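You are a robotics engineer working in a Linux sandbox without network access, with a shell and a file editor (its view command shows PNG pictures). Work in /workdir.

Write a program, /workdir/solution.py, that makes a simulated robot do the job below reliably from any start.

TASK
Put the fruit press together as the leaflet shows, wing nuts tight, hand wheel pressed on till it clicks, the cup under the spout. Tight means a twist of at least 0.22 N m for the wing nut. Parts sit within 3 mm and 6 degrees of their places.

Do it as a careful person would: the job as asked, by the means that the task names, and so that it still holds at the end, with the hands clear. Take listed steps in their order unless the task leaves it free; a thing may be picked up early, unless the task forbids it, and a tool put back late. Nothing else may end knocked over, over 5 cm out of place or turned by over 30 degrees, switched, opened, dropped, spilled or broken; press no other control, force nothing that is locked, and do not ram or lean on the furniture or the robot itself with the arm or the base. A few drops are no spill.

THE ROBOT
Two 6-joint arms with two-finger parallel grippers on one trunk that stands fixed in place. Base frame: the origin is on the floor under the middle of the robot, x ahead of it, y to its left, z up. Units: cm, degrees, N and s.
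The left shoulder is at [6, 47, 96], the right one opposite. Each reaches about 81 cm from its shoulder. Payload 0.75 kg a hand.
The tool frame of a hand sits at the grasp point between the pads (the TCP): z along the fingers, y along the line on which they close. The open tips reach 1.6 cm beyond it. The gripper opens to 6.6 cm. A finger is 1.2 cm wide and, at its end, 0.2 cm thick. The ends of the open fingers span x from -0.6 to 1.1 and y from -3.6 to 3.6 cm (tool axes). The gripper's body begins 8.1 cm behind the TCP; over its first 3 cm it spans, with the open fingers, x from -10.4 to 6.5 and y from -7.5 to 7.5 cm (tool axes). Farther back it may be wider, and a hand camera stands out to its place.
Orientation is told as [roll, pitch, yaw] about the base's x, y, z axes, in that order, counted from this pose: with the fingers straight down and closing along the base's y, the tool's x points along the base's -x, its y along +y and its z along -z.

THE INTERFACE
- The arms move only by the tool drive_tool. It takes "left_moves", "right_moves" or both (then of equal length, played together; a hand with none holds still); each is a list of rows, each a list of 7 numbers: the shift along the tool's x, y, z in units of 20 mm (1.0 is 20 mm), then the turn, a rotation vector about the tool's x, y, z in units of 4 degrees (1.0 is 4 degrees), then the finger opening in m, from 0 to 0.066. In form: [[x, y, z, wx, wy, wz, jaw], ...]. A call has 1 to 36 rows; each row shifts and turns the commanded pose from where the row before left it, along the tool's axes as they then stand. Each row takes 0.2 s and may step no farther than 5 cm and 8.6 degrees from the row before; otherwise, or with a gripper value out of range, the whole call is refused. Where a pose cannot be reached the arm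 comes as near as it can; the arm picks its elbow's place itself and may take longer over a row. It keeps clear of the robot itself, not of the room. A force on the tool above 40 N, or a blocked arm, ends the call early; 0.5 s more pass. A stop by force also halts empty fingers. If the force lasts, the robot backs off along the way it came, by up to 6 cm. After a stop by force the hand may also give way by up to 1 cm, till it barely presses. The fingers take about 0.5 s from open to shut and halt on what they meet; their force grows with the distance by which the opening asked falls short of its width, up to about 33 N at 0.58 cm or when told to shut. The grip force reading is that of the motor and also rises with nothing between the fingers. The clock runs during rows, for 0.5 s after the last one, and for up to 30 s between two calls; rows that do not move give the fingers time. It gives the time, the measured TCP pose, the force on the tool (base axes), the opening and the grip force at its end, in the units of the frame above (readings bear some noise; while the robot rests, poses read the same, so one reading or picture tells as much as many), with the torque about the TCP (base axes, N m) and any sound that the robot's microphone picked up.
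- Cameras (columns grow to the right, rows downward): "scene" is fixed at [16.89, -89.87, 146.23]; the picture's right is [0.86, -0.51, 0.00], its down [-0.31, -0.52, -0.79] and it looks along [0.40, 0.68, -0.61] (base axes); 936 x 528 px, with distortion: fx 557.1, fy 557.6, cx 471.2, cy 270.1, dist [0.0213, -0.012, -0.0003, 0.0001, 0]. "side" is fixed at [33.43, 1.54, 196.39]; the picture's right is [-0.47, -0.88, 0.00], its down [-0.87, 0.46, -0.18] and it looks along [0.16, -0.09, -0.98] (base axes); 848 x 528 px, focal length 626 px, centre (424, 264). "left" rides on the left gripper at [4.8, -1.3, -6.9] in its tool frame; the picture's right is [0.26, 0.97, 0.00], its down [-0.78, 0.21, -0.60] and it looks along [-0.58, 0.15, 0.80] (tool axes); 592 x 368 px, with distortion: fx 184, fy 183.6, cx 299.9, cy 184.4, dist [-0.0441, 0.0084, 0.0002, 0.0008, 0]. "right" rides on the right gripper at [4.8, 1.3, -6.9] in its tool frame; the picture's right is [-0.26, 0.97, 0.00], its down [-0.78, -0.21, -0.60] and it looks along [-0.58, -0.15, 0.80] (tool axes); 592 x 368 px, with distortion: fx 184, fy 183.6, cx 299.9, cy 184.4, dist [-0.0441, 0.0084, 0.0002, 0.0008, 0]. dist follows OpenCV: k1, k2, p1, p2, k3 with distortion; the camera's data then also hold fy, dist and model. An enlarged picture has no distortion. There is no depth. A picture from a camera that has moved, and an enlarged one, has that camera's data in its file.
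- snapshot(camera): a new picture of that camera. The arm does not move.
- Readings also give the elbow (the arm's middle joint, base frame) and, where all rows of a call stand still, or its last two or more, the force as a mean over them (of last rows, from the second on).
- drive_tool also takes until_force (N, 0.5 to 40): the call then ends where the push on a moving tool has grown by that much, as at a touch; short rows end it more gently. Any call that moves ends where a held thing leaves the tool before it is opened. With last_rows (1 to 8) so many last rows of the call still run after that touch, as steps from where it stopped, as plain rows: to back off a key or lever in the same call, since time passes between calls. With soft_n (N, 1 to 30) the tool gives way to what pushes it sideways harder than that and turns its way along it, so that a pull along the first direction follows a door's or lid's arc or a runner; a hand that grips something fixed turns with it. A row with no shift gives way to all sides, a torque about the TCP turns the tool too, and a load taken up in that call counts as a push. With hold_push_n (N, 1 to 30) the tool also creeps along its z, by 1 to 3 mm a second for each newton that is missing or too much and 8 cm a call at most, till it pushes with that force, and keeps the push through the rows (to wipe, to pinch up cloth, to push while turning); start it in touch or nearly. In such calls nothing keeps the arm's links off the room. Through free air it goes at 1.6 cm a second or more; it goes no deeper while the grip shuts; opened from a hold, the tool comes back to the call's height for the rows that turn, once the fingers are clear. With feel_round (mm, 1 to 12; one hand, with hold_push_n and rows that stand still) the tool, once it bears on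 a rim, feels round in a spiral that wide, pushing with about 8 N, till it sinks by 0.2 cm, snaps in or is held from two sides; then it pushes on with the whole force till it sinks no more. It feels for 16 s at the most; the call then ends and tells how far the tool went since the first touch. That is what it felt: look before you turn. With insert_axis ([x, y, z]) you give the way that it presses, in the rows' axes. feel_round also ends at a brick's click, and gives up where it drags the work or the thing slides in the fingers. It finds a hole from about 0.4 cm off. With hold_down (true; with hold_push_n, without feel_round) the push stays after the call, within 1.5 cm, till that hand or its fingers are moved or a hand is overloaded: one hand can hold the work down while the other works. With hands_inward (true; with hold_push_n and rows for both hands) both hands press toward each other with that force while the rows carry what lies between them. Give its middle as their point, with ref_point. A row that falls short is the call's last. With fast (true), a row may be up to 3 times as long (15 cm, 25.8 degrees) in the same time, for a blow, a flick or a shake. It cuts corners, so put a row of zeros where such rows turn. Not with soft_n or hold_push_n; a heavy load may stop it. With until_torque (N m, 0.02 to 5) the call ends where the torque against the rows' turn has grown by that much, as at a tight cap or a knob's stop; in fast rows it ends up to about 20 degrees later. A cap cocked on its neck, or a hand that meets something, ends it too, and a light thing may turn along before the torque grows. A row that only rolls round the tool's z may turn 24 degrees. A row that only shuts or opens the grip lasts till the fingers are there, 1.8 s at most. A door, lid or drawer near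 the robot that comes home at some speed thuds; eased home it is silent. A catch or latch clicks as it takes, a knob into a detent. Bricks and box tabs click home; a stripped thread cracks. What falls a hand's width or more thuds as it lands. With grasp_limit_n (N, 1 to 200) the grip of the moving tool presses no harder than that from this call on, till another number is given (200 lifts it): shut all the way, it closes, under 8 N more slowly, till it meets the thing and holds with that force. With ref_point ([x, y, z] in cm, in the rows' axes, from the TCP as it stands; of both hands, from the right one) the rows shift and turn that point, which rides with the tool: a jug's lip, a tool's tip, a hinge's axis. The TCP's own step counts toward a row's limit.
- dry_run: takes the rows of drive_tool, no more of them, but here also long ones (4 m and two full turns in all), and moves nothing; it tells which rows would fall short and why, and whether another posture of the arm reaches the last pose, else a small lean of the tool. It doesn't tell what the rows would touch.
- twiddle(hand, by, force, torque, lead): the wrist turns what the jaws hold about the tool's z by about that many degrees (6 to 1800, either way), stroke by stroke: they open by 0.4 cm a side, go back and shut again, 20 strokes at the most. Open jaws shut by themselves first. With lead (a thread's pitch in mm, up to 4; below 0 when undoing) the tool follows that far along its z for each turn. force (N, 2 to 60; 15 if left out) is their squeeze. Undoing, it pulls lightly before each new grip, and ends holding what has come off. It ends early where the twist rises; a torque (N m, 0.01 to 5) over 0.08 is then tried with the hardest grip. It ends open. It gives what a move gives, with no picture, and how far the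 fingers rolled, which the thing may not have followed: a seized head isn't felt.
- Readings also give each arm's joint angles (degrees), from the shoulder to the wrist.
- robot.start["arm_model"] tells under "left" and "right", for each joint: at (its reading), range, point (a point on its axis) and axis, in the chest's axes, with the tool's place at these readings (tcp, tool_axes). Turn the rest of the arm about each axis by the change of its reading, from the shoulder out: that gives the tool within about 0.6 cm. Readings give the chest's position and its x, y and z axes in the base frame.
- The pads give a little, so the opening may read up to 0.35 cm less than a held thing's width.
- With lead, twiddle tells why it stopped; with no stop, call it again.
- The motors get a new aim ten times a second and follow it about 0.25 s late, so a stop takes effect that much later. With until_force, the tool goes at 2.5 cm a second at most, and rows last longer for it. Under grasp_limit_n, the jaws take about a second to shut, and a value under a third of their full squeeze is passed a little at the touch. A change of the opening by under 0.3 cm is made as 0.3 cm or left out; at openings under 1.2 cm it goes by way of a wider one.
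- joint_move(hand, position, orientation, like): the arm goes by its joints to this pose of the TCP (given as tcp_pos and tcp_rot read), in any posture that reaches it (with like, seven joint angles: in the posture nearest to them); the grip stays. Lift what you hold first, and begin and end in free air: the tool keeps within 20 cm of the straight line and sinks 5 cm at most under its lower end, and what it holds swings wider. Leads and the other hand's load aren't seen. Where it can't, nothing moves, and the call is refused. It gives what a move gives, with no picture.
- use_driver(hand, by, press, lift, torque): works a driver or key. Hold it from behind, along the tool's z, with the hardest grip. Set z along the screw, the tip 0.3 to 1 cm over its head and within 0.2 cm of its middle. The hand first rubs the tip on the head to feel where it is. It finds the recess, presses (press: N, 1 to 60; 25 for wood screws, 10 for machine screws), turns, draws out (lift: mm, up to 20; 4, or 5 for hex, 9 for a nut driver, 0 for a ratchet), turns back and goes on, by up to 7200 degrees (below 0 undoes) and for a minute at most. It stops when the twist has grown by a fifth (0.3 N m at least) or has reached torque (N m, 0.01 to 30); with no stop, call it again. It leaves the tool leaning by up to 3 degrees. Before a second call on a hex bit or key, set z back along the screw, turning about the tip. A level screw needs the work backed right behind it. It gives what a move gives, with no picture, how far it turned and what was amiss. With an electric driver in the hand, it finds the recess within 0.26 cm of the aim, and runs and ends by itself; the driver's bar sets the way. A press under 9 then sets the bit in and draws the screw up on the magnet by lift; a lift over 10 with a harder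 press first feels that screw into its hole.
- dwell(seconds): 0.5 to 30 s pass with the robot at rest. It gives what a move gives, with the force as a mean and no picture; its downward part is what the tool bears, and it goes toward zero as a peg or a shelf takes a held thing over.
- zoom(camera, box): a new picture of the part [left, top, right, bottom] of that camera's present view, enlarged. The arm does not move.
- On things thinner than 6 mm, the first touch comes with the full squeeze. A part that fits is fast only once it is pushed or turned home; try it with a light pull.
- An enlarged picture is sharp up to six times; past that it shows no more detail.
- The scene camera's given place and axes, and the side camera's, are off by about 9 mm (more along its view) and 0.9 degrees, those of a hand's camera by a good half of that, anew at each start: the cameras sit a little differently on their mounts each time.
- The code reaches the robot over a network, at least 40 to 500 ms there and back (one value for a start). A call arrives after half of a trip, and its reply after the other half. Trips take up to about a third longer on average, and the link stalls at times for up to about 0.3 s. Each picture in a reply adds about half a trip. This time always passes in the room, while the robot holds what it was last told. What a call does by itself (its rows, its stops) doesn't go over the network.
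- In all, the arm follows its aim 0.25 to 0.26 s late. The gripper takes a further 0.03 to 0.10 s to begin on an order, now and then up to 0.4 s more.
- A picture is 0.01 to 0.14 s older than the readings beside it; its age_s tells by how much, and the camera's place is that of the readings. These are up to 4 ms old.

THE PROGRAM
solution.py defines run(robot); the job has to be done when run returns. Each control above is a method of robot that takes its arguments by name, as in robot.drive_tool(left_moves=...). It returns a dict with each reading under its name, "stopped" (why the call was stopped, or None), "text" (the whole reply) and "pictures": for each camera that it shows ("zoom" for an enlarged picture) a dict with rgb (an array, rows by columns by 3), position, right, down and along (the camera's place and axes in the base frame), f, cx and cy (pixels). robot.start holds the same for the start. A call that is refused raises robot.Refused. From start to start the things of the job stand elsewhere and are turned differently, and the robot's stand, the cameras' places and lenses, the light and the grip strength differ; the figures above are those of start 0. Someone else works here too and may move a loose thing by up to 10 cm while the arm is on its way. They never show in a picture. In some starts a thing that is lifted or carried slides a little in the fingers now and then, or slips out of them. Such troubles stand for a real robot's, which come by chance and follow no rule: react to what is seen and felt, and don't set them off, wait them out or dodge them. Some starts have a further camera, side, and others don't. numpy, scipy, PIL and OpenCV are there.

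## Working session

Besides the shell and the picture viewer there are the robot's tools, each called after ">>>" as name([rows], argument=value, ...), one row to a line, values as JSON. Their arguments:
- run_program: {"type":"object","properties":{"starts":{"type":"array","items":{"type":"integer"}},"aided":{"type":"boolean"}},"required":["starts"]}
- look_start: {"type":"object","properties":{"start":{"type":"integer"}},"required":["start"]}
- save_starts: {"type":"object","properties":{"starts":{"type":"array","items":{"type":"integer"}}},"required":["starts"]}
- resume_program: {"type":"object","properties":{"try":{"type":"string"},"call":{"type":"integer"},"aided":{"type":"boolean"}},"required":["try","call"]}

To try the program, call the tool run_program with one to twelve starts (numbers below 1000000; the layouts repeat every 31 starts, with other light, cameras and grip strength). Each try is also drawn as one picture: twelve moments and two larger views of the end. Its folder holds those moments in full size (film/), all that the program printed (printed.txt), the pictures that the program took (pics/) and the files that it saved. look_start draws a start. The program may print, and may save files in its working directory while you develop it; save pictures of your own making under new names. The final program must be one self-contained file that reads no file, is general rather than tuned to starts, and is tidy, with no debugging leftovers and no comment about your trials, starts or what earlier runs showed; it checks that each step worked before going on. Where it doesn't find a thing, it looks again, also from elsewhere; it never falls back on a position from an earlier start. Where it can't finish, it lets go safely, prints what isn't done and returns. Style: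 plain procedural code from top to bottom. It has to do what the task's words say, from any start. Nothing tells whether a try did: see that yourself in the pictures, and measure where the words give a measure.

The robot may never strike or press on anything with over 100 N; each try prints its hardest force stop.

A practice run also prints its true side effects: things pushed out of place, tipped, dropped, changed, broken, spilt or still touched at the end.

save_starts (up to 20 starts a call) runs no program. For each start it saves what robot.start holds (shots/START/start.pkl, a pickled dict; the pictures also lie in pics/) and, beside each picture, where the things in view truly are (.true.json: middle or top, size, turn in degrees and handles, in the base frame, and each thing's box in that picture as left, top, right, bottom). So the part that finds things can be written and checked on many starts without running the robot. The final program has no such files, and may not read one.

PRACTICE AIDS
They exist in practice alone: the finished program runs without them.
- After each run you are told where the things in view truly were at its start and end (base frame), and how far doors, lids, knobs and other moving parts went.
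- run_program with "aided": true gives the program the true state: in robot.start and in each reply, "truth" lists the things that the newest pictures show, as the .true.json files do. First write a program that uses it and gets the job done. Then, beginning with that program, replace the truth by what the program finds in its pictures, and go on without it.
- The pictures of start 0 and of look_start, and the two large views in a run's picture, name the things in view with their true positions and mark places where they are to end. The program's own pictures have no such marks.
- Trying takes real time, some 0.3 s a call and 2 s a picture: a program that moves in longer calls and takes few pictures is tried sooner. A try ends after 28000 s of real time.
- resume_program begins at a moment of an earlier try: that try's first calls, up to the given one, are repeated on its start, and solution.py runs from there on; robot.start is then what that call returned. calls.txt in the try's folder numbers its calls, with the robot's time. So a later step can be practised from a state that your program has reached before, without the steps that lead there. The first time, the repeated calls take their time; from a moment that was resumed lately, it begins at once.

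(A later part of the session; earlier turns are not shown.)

```bash
cd /workdir/dev; cat src/h_plan.py
```

```text
# ---------------------------------------------------------------- choosing grips and ways

PARK = np.array([0.0, -40, 110, 0, 70, 0])
NEUTRAL = np.array([0.0, 0, 90, 0, 0, 0])
REACHES = np.array([1.2, 1.2, 0.9, 0.4, 0.5, 0.2])
PAD_X_OFFSET = 0.38
TIGHT, ROOMY, LEAST_SPARE = 0.12, 1.8, 0.5
NO_WAY = Record(cost=np.inf)


def grips(point, width, tilts, azimuth=0.0, depth=0.8, cost=0.0, spare=1.4, floor=-9.0, frame=np.eye(4), up=np.zeros(3)):
    """Tool poses in a part's frame that close along its y (turned by azimuth), with the camera below or above.
    They may be meant for a part that lies with the direction up on top."""
    found, family = [], Record()
    for tilt in tilts:
        for side in (0, 180):
            R = turns(2, azimuth) @ turns(1, 180 - tilt) @ turns(2, side)
            T = pose(R, point - R @ [PAD_X_OFFSET, 0, depth])
            short = floor - apply(T, [(-0.11, 0, 1.6), (0.85, 0, 1.6)])[:, 2].min()
            T = shifted(T, R[:, 2] * short / R[2, 2]) if short > 0 else T
            found.append(Record(T=frame @ T, width=width, opening=min(width + spare, 6.6), cost=cost + abs(tilt) / 45, up=up, family=family))
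    return found


TILTS = (0, 12, 24, 33, 42, 50, 58, 66, 74, 82, 90)
ROUND = [at(yaw=a) for a in range(0, 360, 12)]
HALVES = [at(), at(yaw=180)]
STRAINER.alike, STRAINER.grips = ROUND, grips([0, 0, 2.25], 1.58, TILTS[:9], depth=0.9, spare=2)
HOOP.alike, HOOP.grips = ROUND, grips([0, 5.68, 0.7], 1.84, range(-56, 57, 8), depth=1.05, floor=0.35)
WHEEL.alike = [at(yaw=a) for a in range(0, 360, 90)]
WHEEL.grips = [g for a in range(0, 90, 10) for g in grips([0, 0, 1.9], 2.6, TILTS[:8], a, 1.0, spare=2)]
CUP.alike = ROUND
CUP.grips = grips([0, 0, 2.2], 5.2, TILTS[2:9], depth=0.9) + grips([0, 2.55, 3.3], 0.3, range(-66, 67, 6), depth=1.0, cost=7, spare=1.6)
SLEEVE.alike = ROUND + [at(z=SLEEVE_LENGTH) @ pose(turns(0, 180)) @ T for T in ROUND]
SLEEVE.grips = (grips([0, 0, 4.8], 2.0, TILTS, depth=0.7, spare=2) +
                [g for a in (0, 4, 8) for g in grips([0, 0, 5.6], 2.0, range(30, 58, 3), a, 1.25, 4)] +
                grips([0, -1.8, 1.0], 2.0, range(0, 49, 8), 90, 1.0, 3, 2, floor=0.3, frame=inverse(SLEEVE.rests[1])))
YOKE.alike = HALVES
YOKE.grips = [g for a in range(0, 180, 15) for g in grips([0, 0, 7.8], 1.26, TILTS[4:], a, 0.7, spare=2.4) +
              grips([0, 0, 10.0], 0.94, TILTS[-2:], a, 0.9, 2, 2.4)]
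STAVE.alike = HALVES + [at(z=STAVE_LENGTH) @ pose(turns(0, 180)) @ T for T in HALVES]
STAVE.grips = (grips([0, 0, 7.8], 1.0, TILTS, depth=0.6) + grips([-0.8, 0, 8.3], 1.0, TILTS[1:], depth=1.0, cost=1) +
               grips([0, 0, 8.0], 2.8, TILTS, 90, 0.9, 0.5, 1.2) + grips([0, 0, 8.5], 2.8, TILTS[2:], 90, 1.2, 1.2, 1.2) +
               grips([-1.05, 0, 8.4], 1.0, TILTS[3:], depth=1.2, cost=2.5) +
               [g for skew in (-18, 18) for g in grips([0, 0, 8.2], 2.88, TILTS[6:], 90 + skew, 1.0, 7, 1.2)] +
               grips([0, -3.4, 0.5], 2.8, range(0, 49, 8), 90, 1.3, 3, floor=0.25, frame=inverse(STAVE.rests[1])))
NUT.alike = HALVES
LEANS = (0, 10, -10, 20, -20, 28, -28, 35, -35, 40, -40, 45, -45, 50, -50)
NUT.square_grips = (grips([0, -0.55, 0.84], 3.6, LEANS, 90, 0, 0, 1.2, 0.25, inverse(FLAT), Y) +
                    grips([0, -0.2, 0.66], 3.6, LEANS, 90, 0, 0, 1.2, 0.25, inverse(PRONE), PRONE[2, :3]) +
                    [g for side in (1, -1) for g in grips([0, -0.55, 0.84], 3.6, LEANS, 90, 0, 0, 1, 0.78, inverse(FLAT @ at(yaw=8 * side)),
                                                          (FLAT @ at(yaw=20 * side))[2, :3])])
NUT.grips = NUT.square_grips + [g for skew, x, y in ((10, 0, -0.55), (20, 0, -0.55), (30, -0.4, -0.15), (40, -0.4, -0.15)) for side in (1, -1)
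                                for g in grips([x * side, y, 0.84], 3.6, LEANS, 90 + skew * side, 0, 1 + skew / 9, 1.4, 0.25, inverse(FLAT), Y)]
NUT.grips += grips([0, 0.35, 0.84], 1.3, LEANS, 0, 0, 4, 1.8, 0.25, inverse(FLAT), Y)


def spot(places, path, costs=0.0, **traits):
    """Where a part stands or is to stand: poses that will do, the shifts that lead out of there and any swings made there."""
    places = np.array(places)
    usual = dict(homes=places, rim=0.0, deep_enough=None, anchor=world.base, arms=world.arms, grips=None, company=[], daring=0.0, finish=None, swings=[])
    where = Record(places=places, path=np.array(path, float), costs=costs + np.zeros(len(places)), known={}, **{**usual, **traits})
    where.origin = place(where.anchor)
    return where


def slide_out(way):
    return [Z * 0.45 + way / 2, Z * 0.45 + way, Z * 2.5 + way * 1.15]


def way_up(kind, T):
    """Shifts that lift a part off the table: straight up, or first out from under the press."""
    press, outward = scenery(shapes_of([world.base])), unit((apply(T, kind.middle) - place(world.base)[:3, 3]) * [1, 1, 0])
    paths = [[Z * 1.2, Z * 3.2], slide_out(outward * 2.6), slide_out(outward * 4.5)]
    free = [clearance([(kind, shifted(T, path[-1] + Z * z)) for z in (0, 1, 2)], press, 0.3) > 0.2 for path in paths]
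    return paths[np.argmax(free)]


def resting_spot(kind, T, company=(), daring=0.0):
    racks = [rack for rack in world.things if rack.kind is RACK and distance(RACK, apply(inverse(place(rack)), [apply(T, kind.middle) - Z * 4.3]))[0] < 0.7]
    traits = dict(anchor=racks[0], rim=RACK_DEPTH, deep_enough=0.85) if racks and kind is STAVE else {}
    path = way_up(kind, T) if T[2, 3] < TABLE + 4 else [Z * 1.2, Z * 3.2]
    return spot([T @ S for S in kind.alike], path, company=list(company), daring=daring, **traits)


def landing(kind, T, company):
    """A place on the table to put a part. Where the fingers reach lower than the part does, it is let go a little above."""
    rises = np.repeat([0, 0.5, 1.2], len(kind.alike))
    homes = np.tile(T @ np.array(kind.alike), (3, 1, 1))
    return spot(pose(np.eye(3), np.outer(rises, Z)) @ homes, way_up(kind, T), 8 * rises, homes=homes, company=list(company), daring=0.3 * (kind is NUT))


def room():
    T = at(*place(world.base)[:2, 3], TABLE)
    return [(TABLE_TOP, T), (WALL, T), (TRUNK, np.eye(4))]


def strain(arm, q):
    """How awkward postures are; infinite for those that the arm can't take."""
    _, shoulder, elbow, roll, bend, twist = np.moveaxis(q - world.x[arm.error], -1, 0)
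    cost = ((np.maximum(45 - elbow, 0) / 9) ** 2 + np.maximum(28 - np.abs(bend), 0) / 8 + (roll / 100) ** 2 +
            (twist / 130) ** 2 + np.maximum(bend - 105, 0) / 8 + np.maximum(shoulder - 65, 0) / 2)
    return np.where((excess(arm, q) == 0) & (np.abs(bend) > 7), cost, np.inf)


def joints_for(arm, T, near=NEUTRAL):
    return backward(arm, shifted(T, -world.x[arm.stand]), near)


def tool_at(arm, q):
    return shifted(forward(arm, q), world.x[arm.stand])


def room_left(arm, q, opening, others, daring=0.0):
    """The clearance of the fingers, or that of the rest of the arm less what it needs on top."""
    shapes = arm_shapes(arm, q, opening)
    if abs(q[4]) > 70 and clearance(shapes[2:3], scenery(shapes[4:5]), 1.0) < 0.5:
        return -1.0
    least = clearance(shapes[:1], others, 1.0 - daring, -daring)
    spare = 0.5 + max(daring - 0.2, 0)
    return daring + (clearance(shapes[1:5], others, least + spare, -daring) - spare if least > -daring else least)


def reaches(where, arm, grip):
    """Tool poses, postures and their costs for each of the spot's poses."""
    key = arm, grip
    if key not in where.known:
        tools = where.places @ grip.T
        Q = joints_for(arm, tools)
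        costs = where.costs + strain(arm, Q)
        out = Q
        for motion in [at(*where.path[-1]), *where.swings] if costs.min() < np.inf else []:
            last, out = out, joints_for(arm, motion @ tools, out)
            costs = np.maximum(costs, where.costs + (np.maximum(45 - out[:, 2], 0) / 9) ** 2)
            costs[(excess(arm, out) > 0) | (np.abs(out - last).max(1) > 80) | (out[:, 4] * np.sign(Q[:, 4]) < LEAP)] = np.inf
        where.known[key] = tools, Q, costs
    return where.known[key]


def squeeze_cost(room):
    return 3 * (1 - room) ** 2 + 10 * max(0.45 - room, 0) if room > TIGHT else np.inf


def try_stance(thing, where, arm, grip, k):
    """What it costs the arm to have that grip on the thing in the spot's k-th pose, and how it gets away."""
    if 'others' not in where.known:
        where.known['others'] = scenery(shapes_of([t for t in world.things if t is not thing and not t.hand]) + room() + where.company)
    others, (tool, q, cost) = where.known['others'], [column[k] for column in reaches(where, arm, grip)]
    least = room_left(arm, q, grip.width, others, where.daring)
    for motion in [at(*shift) for shift in where.path] + where.swings:
        if least > TIGHT:
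            least = min(least, room_left(arm, joints_for(arm, motion @ tool, q), grip.width, others, where.daring))
    if least <= TIGHT:
        return NO_WAY
    stance = way_out(arm, q, grip, others, scenery([(thing.kind, where.places[k])]), least, where.daring)
    return Record(cost=cost + stance.cost, q=q, index=k, way=stance.way, opening=stance.opening, spot=where)


def stance_at(thing, where, arm, grip, limit=np.inf):
    """The best posture, at a cost under the limit, in which the arm has that grip on the thing at the spot."""
    costs, best = reaches(where, arm, grip)[2], NO_WAY
    for k in np.argsort(costs)[:72]:
        if costs[k] >= min(best.cost, limit) - 0.3:
            break
        key = arm, grip, k
        if key not in where.known:
            where.known[key] = try_stance(thing, where, arm, grip, k)
        if where.known[key].cost < min(best.cost - 0.2, limit):
            best = where.known[key]
    return best


def way_out(arm, q, grip, others, own, least=1.0, daring=0.0):
    """The best opening and way for the hand to draw back from its own part, past the others."""
    T = tool_at(arm, q)
    best = Record(cost=np.inf, way=-4.5 * T[:3, 2], opening=grip.width + LEAST_SPARE)
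    for opening, extra in ((grip.opening, 0), (grip.width + LEAST_SPARE, 1.5)):
        most = min(least, room_left(arm, q, opening, others, daring)) if extra + squeeze_cost(least) < best.cost else 0
        for way in (-T[:3, 2], unit(Z - T[:3, 2]), Z) if most > daring or extra else ():
            if extra + squeeze_cost(most) > best.cost - 0.3:
                break
            back = joints_for(arm, shifted(T, np.outer([0.7, 1.5, 3, 4.5], way)), q)
            tight = most if excess(arm, back).max() <= excess(arm, q) and np.abs(back - q).max() < 35 else 0
            for posture in back:
                if tight > TIGHT:
                    tight = min(tight, room_left(arm, posture, opening, others, daring) + 0.05, room_left(arm, posture, opening, own, daring) + 0.25)
            if extra + squeeze_cost(tight) < best.cost - 0.1:
                best = Record(cost=extra + squeeze_cost(tight), way=way * 4.5, opening=opening)
    return best


def mistrust(arm, grip):
    """The grip's cost, raised by failed moves with it or its like."""
    return grip.cost + sum(1.5 * (move.grip.family is grip.family) + 1.5 * (move.grip is grip) + (move.arm is arm) for move in world.failures)


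def choices(thing, spots, limit=np.inf, count=1, arms=None):
    """The best few pairs of arm and grip that serve at all of the spots, best first."""
    every = spots[0].grips or thing.kind.grips
    suited = [grip for grip in every if (spots[-1].places[:, 2, :3] @ grip.up).max() > 0.98]
    pairs = [([reaches(where, arm, grip)[2].min() for where in spots], arm, grip) for arm in arms or spots[0].arms for grip in suited or every]
    found = []
    for bounds, arm, grip in sorted(pairs, key=lambda pair: sum(pair[0]) + mistrust(*pair[1:])):
        cost, stances = sum(bounds) + mistrust(arm, grip), []
        if cost >= limit:
            break
        for where, bound in zip(spots, bounds):
            if cost < limit:
                stances.append(stance_at(thing, where, arm, grip, limit - cost + bound))
                cost += stances[-1].cost - bound
        if cost < limit:
            found.append(Record(cost=cost, thing=thing, arm=arm, grip=grip, put=stances[0], take=stances[-1]))
            found.sort(key=lambda move: move.cost)
            limit = found[count - 1].cost - 0.4 if len(found) >= count else limit
    return found[:count]


def best_move(thing, spots, limit=np.inf):
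    """The move from the last of the spots to the first."""
    return (choices(thing, spots, limit) or [NO_WAY])[0]


def free_places(thing, wishes, company=()):
    """Empty places on the table for the thing, sorted by how well one of the moves in each list of wishes serves there."""
    kind, press = thing.kind, place(world.base)[:3, 3]
    grid = np.array([(x, y, TABLE) for x in np.arange(press[0] - 21.5, press[0] + 16, 2) for y in np.arange(-44, 45, 2)])
    shapes = shapes_of([t for t in world.things if t is not thing and not t.hand]) + list(company)
    space = np.min([distance(m, apply(inverse(T), grid + Z * z)) for m, T in shapes for z in (0.3, 2.5, 6)], 0)
    space = np.minimum(space - min(np.abs(np.r_[kind.low[:2], kind.high[:2]])), grid[:, 0] - press[0] + 23)
    grid, space = grid[space > 1.1], space[space > 1.1]
    yaws = [0] if len(kind.alike) >= len(ROUND) else range(0, 360 if kind is NUT else 180, 20)
    places = np.vstack([pose(turns(2, np.full(len(grid), yaw)), grid) for yaw in yaws]) @ kind.rests[0]
    costs = np.tile(8 / space, len(yaws))
    for moves in wishes:
        tools = [places[:, None] @ np.array(kind.alike) @ move.grip.T for move in moves]
        costs = costs + np.min([move.cost + strain(move.arm, joints_for(move.arm, T)).min(1) for move, T in zip(moves, tools)], 0)
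    others = scenery(shapes)
    while costs.min() < np.inf:
        T = places[costs.argmin()]
        costs[(norm(places[:, :3, 3] - T[:3, 3]) < 4.5) & (norm(places[:, :3, 0] - T[:3, 0]) < 0.4)] = np.inf
        if clearance([(kind, T)], others, 1.1) > 1.0:
            yield landing(kind, T, company)


def onward_cost(thing, target, stop, limit):
    """What it costs to go on from the stop to the target. A nut that is let go there rolls onto either wing."""
    rolls = (20, -20) if thing.kind is NUT else (0,)
    sources = [resting_spot(thing.kind, stop.homes[0] @ at(yaw=a), stop.company, stop.daring) for a in rolls]
    direct = [best_move(thing, [target, source], limit).cost for source in sources]
    if min(direct) == np.inf:
        return np.inf
    return np.mean([cost if cost < np.inf else min(direct) + best_move(thing, [source]).cost + 14 for cost, source in zip(direct, sources)])


def relay(thing, source, target, puts, limit, company=()):
    """The cheapest pair of moves by way of a free place on the table, told as its first move at the cost of both."""
    best = NO_WAY
    takes = [move for arm in world.arms for move in choices(thing, [source], count=len(puts) + 1, arms=[arm])]
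    for stop in islice(free_places(thing, [puts, takes], company), 12 if limit < np.inf else 60) if takes else []:
        later = onward_cost(thing, target, stop, limit - 6)
        first = best_move(thing, [stop, source], limit - 5 - later) if later < limit else NO_WAY
        if first is not NO_WAY:
            best = first
            best.cost = limit = first.cost + later + 4
        if limit < puts[0].cost + 9:
            break
    return best


def next_move(things, target, daring=0.0):
    """The move that takes one of the things to the target, or else to a place on the table from where one does."""
    sources, best = [(thing, resting_spot(thing.kind, place(thing), daring=daring)) for thing in things], NO_WAY
    for thing, source in sources:
        best = min(best, best_move(thing, [target, source], best.cost), key=lambda move: move.cost)
    for count in (5, 40):
        if best is NO_WAY or count == 5 and best.cost > best_move(things[0], [target]).cost + 8:
            puts = choices(things[0], [target], count=count)
            for thing, source in sorted(sources, key=lambda s: best_move(s[0], s[1:]).cost)[:2] if puts else []:
                best = min(best, relay(thing, source, target, puts, best.cost), key=lambda move: move.cost)
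    return best


def aside_move(thing, kept_free=()):
    """A move to a place on the table from where the part can be fetched when the press stands built round it."""
    target = thing.kind.seat()
    for count, daring in ((5, 0), (40, 0), (40, 0.25), (40, 0.5), (40, 0.75)):
        source, puts = resting_spot(thing.kind, place(thing), daring=daring), choices(thing, [target], count=count)
        move = relay(thing, source, target, puts, np.inf, [(BUILT, place(world.base)), *kept_free]) if puts else NO_WAY
        if move is not NO_WAY:
            break
    return move


def shoving_move(thing, point, shift):
    """The move by which the shut fingertips push that point of the thing through the shift."""
    T, ray = place(thing), point - np.outer(np.arange(0, 14, 0.1), unit(shift))
    behind = ray[np.nonzero(distance(thing.kind, apply(inverse(T), ray)) < 0.8)[0].max()]
    pokes = [g for a in range(0, 360, 6) for g in grips(behind, 0, TILTS, a, 1.5, spare=0, floor=TABLE + 0.3, frame=inverse(T))]
    return best_move(thing, [spot([T], np.outer([0.5, 1], shift + 0.7 * unit(shift)), grips=pokes, daring=0.2)])


def nudging_move(thing):
    """A move in which the fingertips push the thing along the table, to where there is more room to grasp it."""
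    T, best = place(thing), NO_WAY
    others = scenery(shapes_of([t for t in world.things if t is not thing]))
    point = apply(T, thing.kind.middle) * [1, 1, 0] + Z * (TABLE + 0.5)
    for shift in np.array(ring(4.5, 0, 16)) if T[2, 3] < TABLE + 4 else []:
        rooms = [clearance([(thing.kind, shifted(T, shift * share))], others, 6) for share in (0.3, 0.6, 1)]
        later = min(best_move(thing, [resting_spot(thing.kind, shifted(T, shift))]).cost, 20) - rooms[-1] if min(rooms) > 0.3 else np.inf
        move = shoving_move(thing, point, shift) if later < best.cost else NO_WAY
        if move.cost + later < best.cost:
            best, move.cost = move, move.cost + later
    return best


def within_grasp(thing, T, limit=np.inf):
    """Whether the fingers could get round the thing at that pose, with only the press in their way."""
    where = resting_spot(thing.kind, T, daring=0.5)
    where.known['others'] = scenery(shapes_of([world.base]) + room())
    return best_move(thing, [where], limit) is not NO_WAY


def raking_move(thing):
    """A move in which the foot of a stave sweeps the thing along the table, to where it can be grasped."""
    T, best = place(thing), NO_WAY
    others, own = scenery(shapes_of([t for t in world.things if t is not thing])), scenery(shapes_of([thing]))
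    for yaw in range(0, 360, 15):
        behind = at(*apply(T, thing.kind.middle)[:2], TABLE, yaw) @ at(y=-thing.kind.radius - 1.3)
        shift = behind[:3, 1] * 7.5

        def slides(kind, start):
            return clearance([(kind, shifted(start, shift * share)) for share in (0, 0.3, 0.6, 1)], others, 0.5) > 0.3

        if slides(thing.kind, shifted(T, shift / 7)) and within_grasp(thing, shifted(T, shift * 0.8), 8):
            places = [behind @ pose(turns(0, -ahead) @ turns(1, aside)) @ S for ahead in (0, 15, 30, 45) for aside in range(-30, 31, 10) for S in HALVES]
            places = [shifted(S, Z * (TABLE + 0.3 - apply(S, STAVE.skin)[:, 2].min())) for S in places]
            places = [S for S in places if slides(STAVE, S) and clearance([(STAVE, S)], own, 0.5) > 0.2]
            if places:
                target = spot(places, [Z * 1.5, Z * 3], np.array([6 * abs(S[2, 0]) for S in places]), swings=[at(*shift / 2), at(*shift)],
                              finish=partial(rake, thing, shift))
                later = min(best_move(thing, [resting_spot(thing.kind, shifted(T, shift * 0.7))]).cost, 20)
                for stave in loose(STAVE):
                    move = best_move(stave, [target, resting_spot(STAVE, place(stave))], best.cost - later)
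                    if move is not NO_WAY:
                        best, move.cost = move, move.cost + later
    return best


def small_parts():
    return [thing for thing in world.things if thing.kind in (SLEEVE, NUT, WHEEL, CUP) and not thing.seated]


def rescuing_move(kind):
    """A move that takes a part which is needed later from where the growing press would shut it in."""
    for thing in small_parts() if kind in (STRAINER, STAVE) else []:
        if norm(gap(place(thing), place(world.base))[:2]) < 25:
            later = best_move(thing, [resting_spot(thing.kind, place(thing), [(BUILT, place(world.base))])])
            if later.cost > 7 and later.cost >= best_move(thing, [resting_spot(thing.kind, place(thing))]).cost + 3:
                move = aside_move(thing) if within_grasp(thing, place(thing)) else raking_move(thing)
                if move is not NO_WAY:
                    return move
    return NO_WAY


def clearing_move(things, seat_for):
    """A move that takes away another part which leaves the things no room."""
    places = [place(things[0])[:3, 3], place(world.base)[:3, 3] * [1, 0, 1] - X * 16]
    for other in sorted(set(small_parts()) - set(things), key=lambda other: norm(place(other)[:3, 3] - places).min())[:5]:
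        world.things.remove(other)
        wish = next_move(things, seat_for())
        world.things.append(other)
        if wish is not NO_WAY:
            move = aside_move(other, [(ELBOW_ROOM, at(*stance.spot.places[0][:2, 3], TABLE)) for stance in (wish.take, wish.put)])
            if move is not NO_WAY:
                return move
    return NO_WAY


def moving_shapes(arm, q):
    shapes = arm_shapes(arm, q, arm.opening)
    return shapes[:5] + ([(arm.held.kind, tool_at(arm, q) @ own_pose(arm.held))] if arm.held else [])


def hindrances(arm):
    other = world.arms[arm is world.arms[0]]
    return scenery(shapes_of([t for t in world.things if t is not arm.held]) + room() +
                   arm_shapes(other, true_joints(other), other.opening))


def raised(arm, q, height):
    """The posture with the tool at least that high, drawn in as far as the arm's length calls for."""
    T = tool_at(arm, q)
    T[2, 3] = max(T[2, 3], height)
    wrist = T[:3, 3] - T[:3, 2] * HAND - arm.shoulder
    too_far = norm(wrist[:2]) - np.sqrt(max(58.5 ** 2 - wrist[2] ** 2, 100))
    T[:2, 3] -= unit(wrist[:2]) * max(too_far, 0)
    return np.clip(joints_for(arm, T, q), LOWEST + world.x[arm.error], HIGHEST + world.x[arm.error])


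def open_air(arm, start, others):
    """The nearest posture well clear of everything that the tool can go to in a straight line."""
    T, least = tool_at(arm, start), clearance(moving_shapes(arm, start), others, ROOMY)
    inward = unit((arm.shoulder - T[:3, 3]) * [1, 1, 0])
    ways = [Z, -T[:3, 2], Z - T[:3, 2], 3 * Z + inward, Z + inward] + [apply(at(yaw=a), inward + Z / 2) for a in range(0, 360, 40)]
    best, cost = start, 12 * (ROOMY - least)
    for way in ways:
        q, worst = start, least
        for length in np.arange(1.0, min(cost, 14)):
            last, q = q, joints_for(arm, shifted(T, unit(way) * length), q)
            room = clearance(moving_shapes(arm, q), others, ROOMY)
            worst = min(worst, room)
            if excess(arm, q) > excess(arm, last) or np.abs(q - last).max() > 25 or worst < min(least - 0.15, 0.5):
                break
            if length + 12 * (ROOMY - room) + 8 * (least - worst) < cost:
                best, cost = q, length + 12 * (ROOMY - room) + 8 * (least - worst)
    return best


def joint_path(a, b, steps):
    """Postures from a to b. Where the wrist passes through straight the forearm can't be steered, so it stops rolling."""
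    shares = np.linspace(0, 1, steps + 1)
    path = a + np.outer(shares, b - a)
    if a[4] * b[4] < 0:
        free = np.cumsum(np.r_[0, 0.02 + np.clip(np.abs(path[1:, 4] + path[:-1, 4]) / 16 - 1, 0, 1)])
        lag = (shares - free / free[-1]) * (b[3] - a[3])
        path += np.outer(lag, [0, 0, 0, -1, 0, 1])
    return path


def route(arm, start, goal, others):
    """Postures that lead from start to goal clear of everything: straight, over the top, or found by trial."""
    ends = [(tool_at(arm, q)[:3, 3], clearance(moving_shapes(arm, q), others, 2.0)) for q in (start, goal)]
    leeway = max(0.5, excess(arm, start), excess(arm, goal)) + 0.01

    def passable(a, b, margin):
        steps = 2 + int(np.abs(b - a) @ REACHES / 2.5)
        if min(abs(a[4]), abs(b[4])) < 10 and abs(b[3] - a[3]) > 30 + 2 * abs(b[4] - a[4]) or a[4] * b[4] < 0 and abs(b[4] - a[4]) < 20 < abs(b[3] - a[3]):
            return False
        for q in joint_path(a, b, steps)[1:][world.random.permutation(steps)]:
            tcp = tool_at(arm, q)[:3, 3]
            need = min([margin] + [least - 0.4 + 0.06 * margin * norm(tcp - p) for p, least in ends])
            if excess(arm, q) > leeway or clearance(moving_shapes(arm, q), others, margin) < need:
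                return False
        return True

    for margin in (2.5, 1.5):
        for way in [[]] + [[raised(arm, start, z), raised(arm, goal, z)] for z in (88, 94, 100, 106, 112, 120)]:
            stops = [start] + way + [goal]
            if all(passable(a, b, margin) for a, b in zip(stops, stops[1:])):
                return [b for a, b in zip(stops, stops[1:]) if np.abs(b - a).max() > 0.01]
    trees = [[start]], [[goal]]
    for k in range(800):
        own, aim = trees[k % 2], (start + goal + PARK) / 3 + world.random.normal(size=6) * 35
        path = min(own, key=lambda path: np.abs(path[-1] - aim) @ REACHES)
        q = path[-1] + (aim - path[-1]) * min(world.random.uniform(3, 25) / (np.abs(aim - path[-1]) @ REACHES), 1)
        if passable(path[-1], q, 1.5):
            own.append(path + [q])
            rest = min(trees[1 - k % 2], key=lambda path: np.abs(path[-1] - q) @ REACHES)
            if passable(q, rest[-1], 1.5):
                left, stops = (own[-1] + rest[::-1])[::-1 if k % 2 else 1], []
                while len(left) > 1:
                    left = left[next(i for i in range(len(left) - 1, 0, -1) if i == 1 or passable(left[0], left[i], 1.5)):]
                    stops.append(left[0])
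                return stops
    raise Setback('there is no free way for the arm')


# ---------------------------------------------------------------- where the parts belong

def seat(home, alike, rim, path=None, askew=((0, 0, 0, 0, 0),), anchor=None, **traits):
    """The spot of a part whose home lies that far under a rim. Rows of askew hold a rise, a turn and their cost."""
    anchor = anchor or world.base
    home = place(anchor) @ home
    return spot([home @ pose(rot(row[1:4]), Z * row[0]) @ S for row in askew for S in alike], path or [Z * (rim + 0.6) / 2, Z * (rim + 0.6)],
                np.repeat([row[4] for row in askew], len(alike)), homes=[home @ S for _ in askew for S in alike], rim=rim, anchor=anchor, **traits)


def strainer_seat():
    return seat(at(z=TRAY_FLOOR), ROUND, POCKET_TOP - TRAY_FLOOR)


def hoop_seat():
    return seat(at(z=HOOP_HOME), ROUND, TRAY_FLOOR + STAVE_LENGTH - HOOP_HOME)


def sleeve_seat(side=1):
    return seat(at(0, side * POST_Y, COLUMN_TOP), ROUND, POST_TOP - COLUMN_TOP)


def yoke_seat():
    return seat(at(z=YOKE_HOME, yaw=90), HALVES, POST_TOP - YOKE_HOME - BEAM_LOW)


def cup_seat():
    return seat(at(PAD_X, 0, PAD_TOP), ROUND, 0, slide_out(-X * 2.6))


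def pocket_seat(k, company=()):
    """Where the hand lacks reach or room, the stave goes in only part of the way or leaning inward."""
    askew = [(up, -inward, y, yaw, cost + abs(y) + 1.7 * abs(yaw)) for y in (0, -3, 3) for yaw in (0, -3, 3)
             for up, inward, cost in ((0, 0, 0), (0, 4, 1), (0, -4, 2), (0.8, 0, 1.4), (0.8, 4, 2.4), (0.8, 8, 4.5), (1.05, 12, 7), (1.15, 15, 10),
                                      (1.25, 18, 14), (1.33, 21, 19))]
    return seat(pocket(k), HALVES, POCKET_TOP - TRAY_FLOOR, askew=askew, deep_enough=0.8,
                company=[(STAVE, place(world.base) @ pocket(j)) for j in company if j != k])


def pocket(k):
    return at(yaw=18 + 36 * k) @ at(POCKET_RADIUS, 0, TRAY_FLOOR, 90)


def pocket_order():
    """Far pockets come first, in the order in which their staves hinder each other least."""
    stave = Record(kind=STAVE)

    @lru_cache(maxsize=None)
    def effort(k, neighbours):
        return min(best_move(stave, [pocket_seat(k, neighbours)], 32).cost, 60) ** 2

    def total(order):
        return sum(effort(k, frozenset(order[:i]) & {(k + 1) % 10, (k - 1) % 10}) for i, k in enumerate(order))

    return min(permutations((0, 9, 1, 8)), key=total) + (2, 7, 3, 6, 4, 5)
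```

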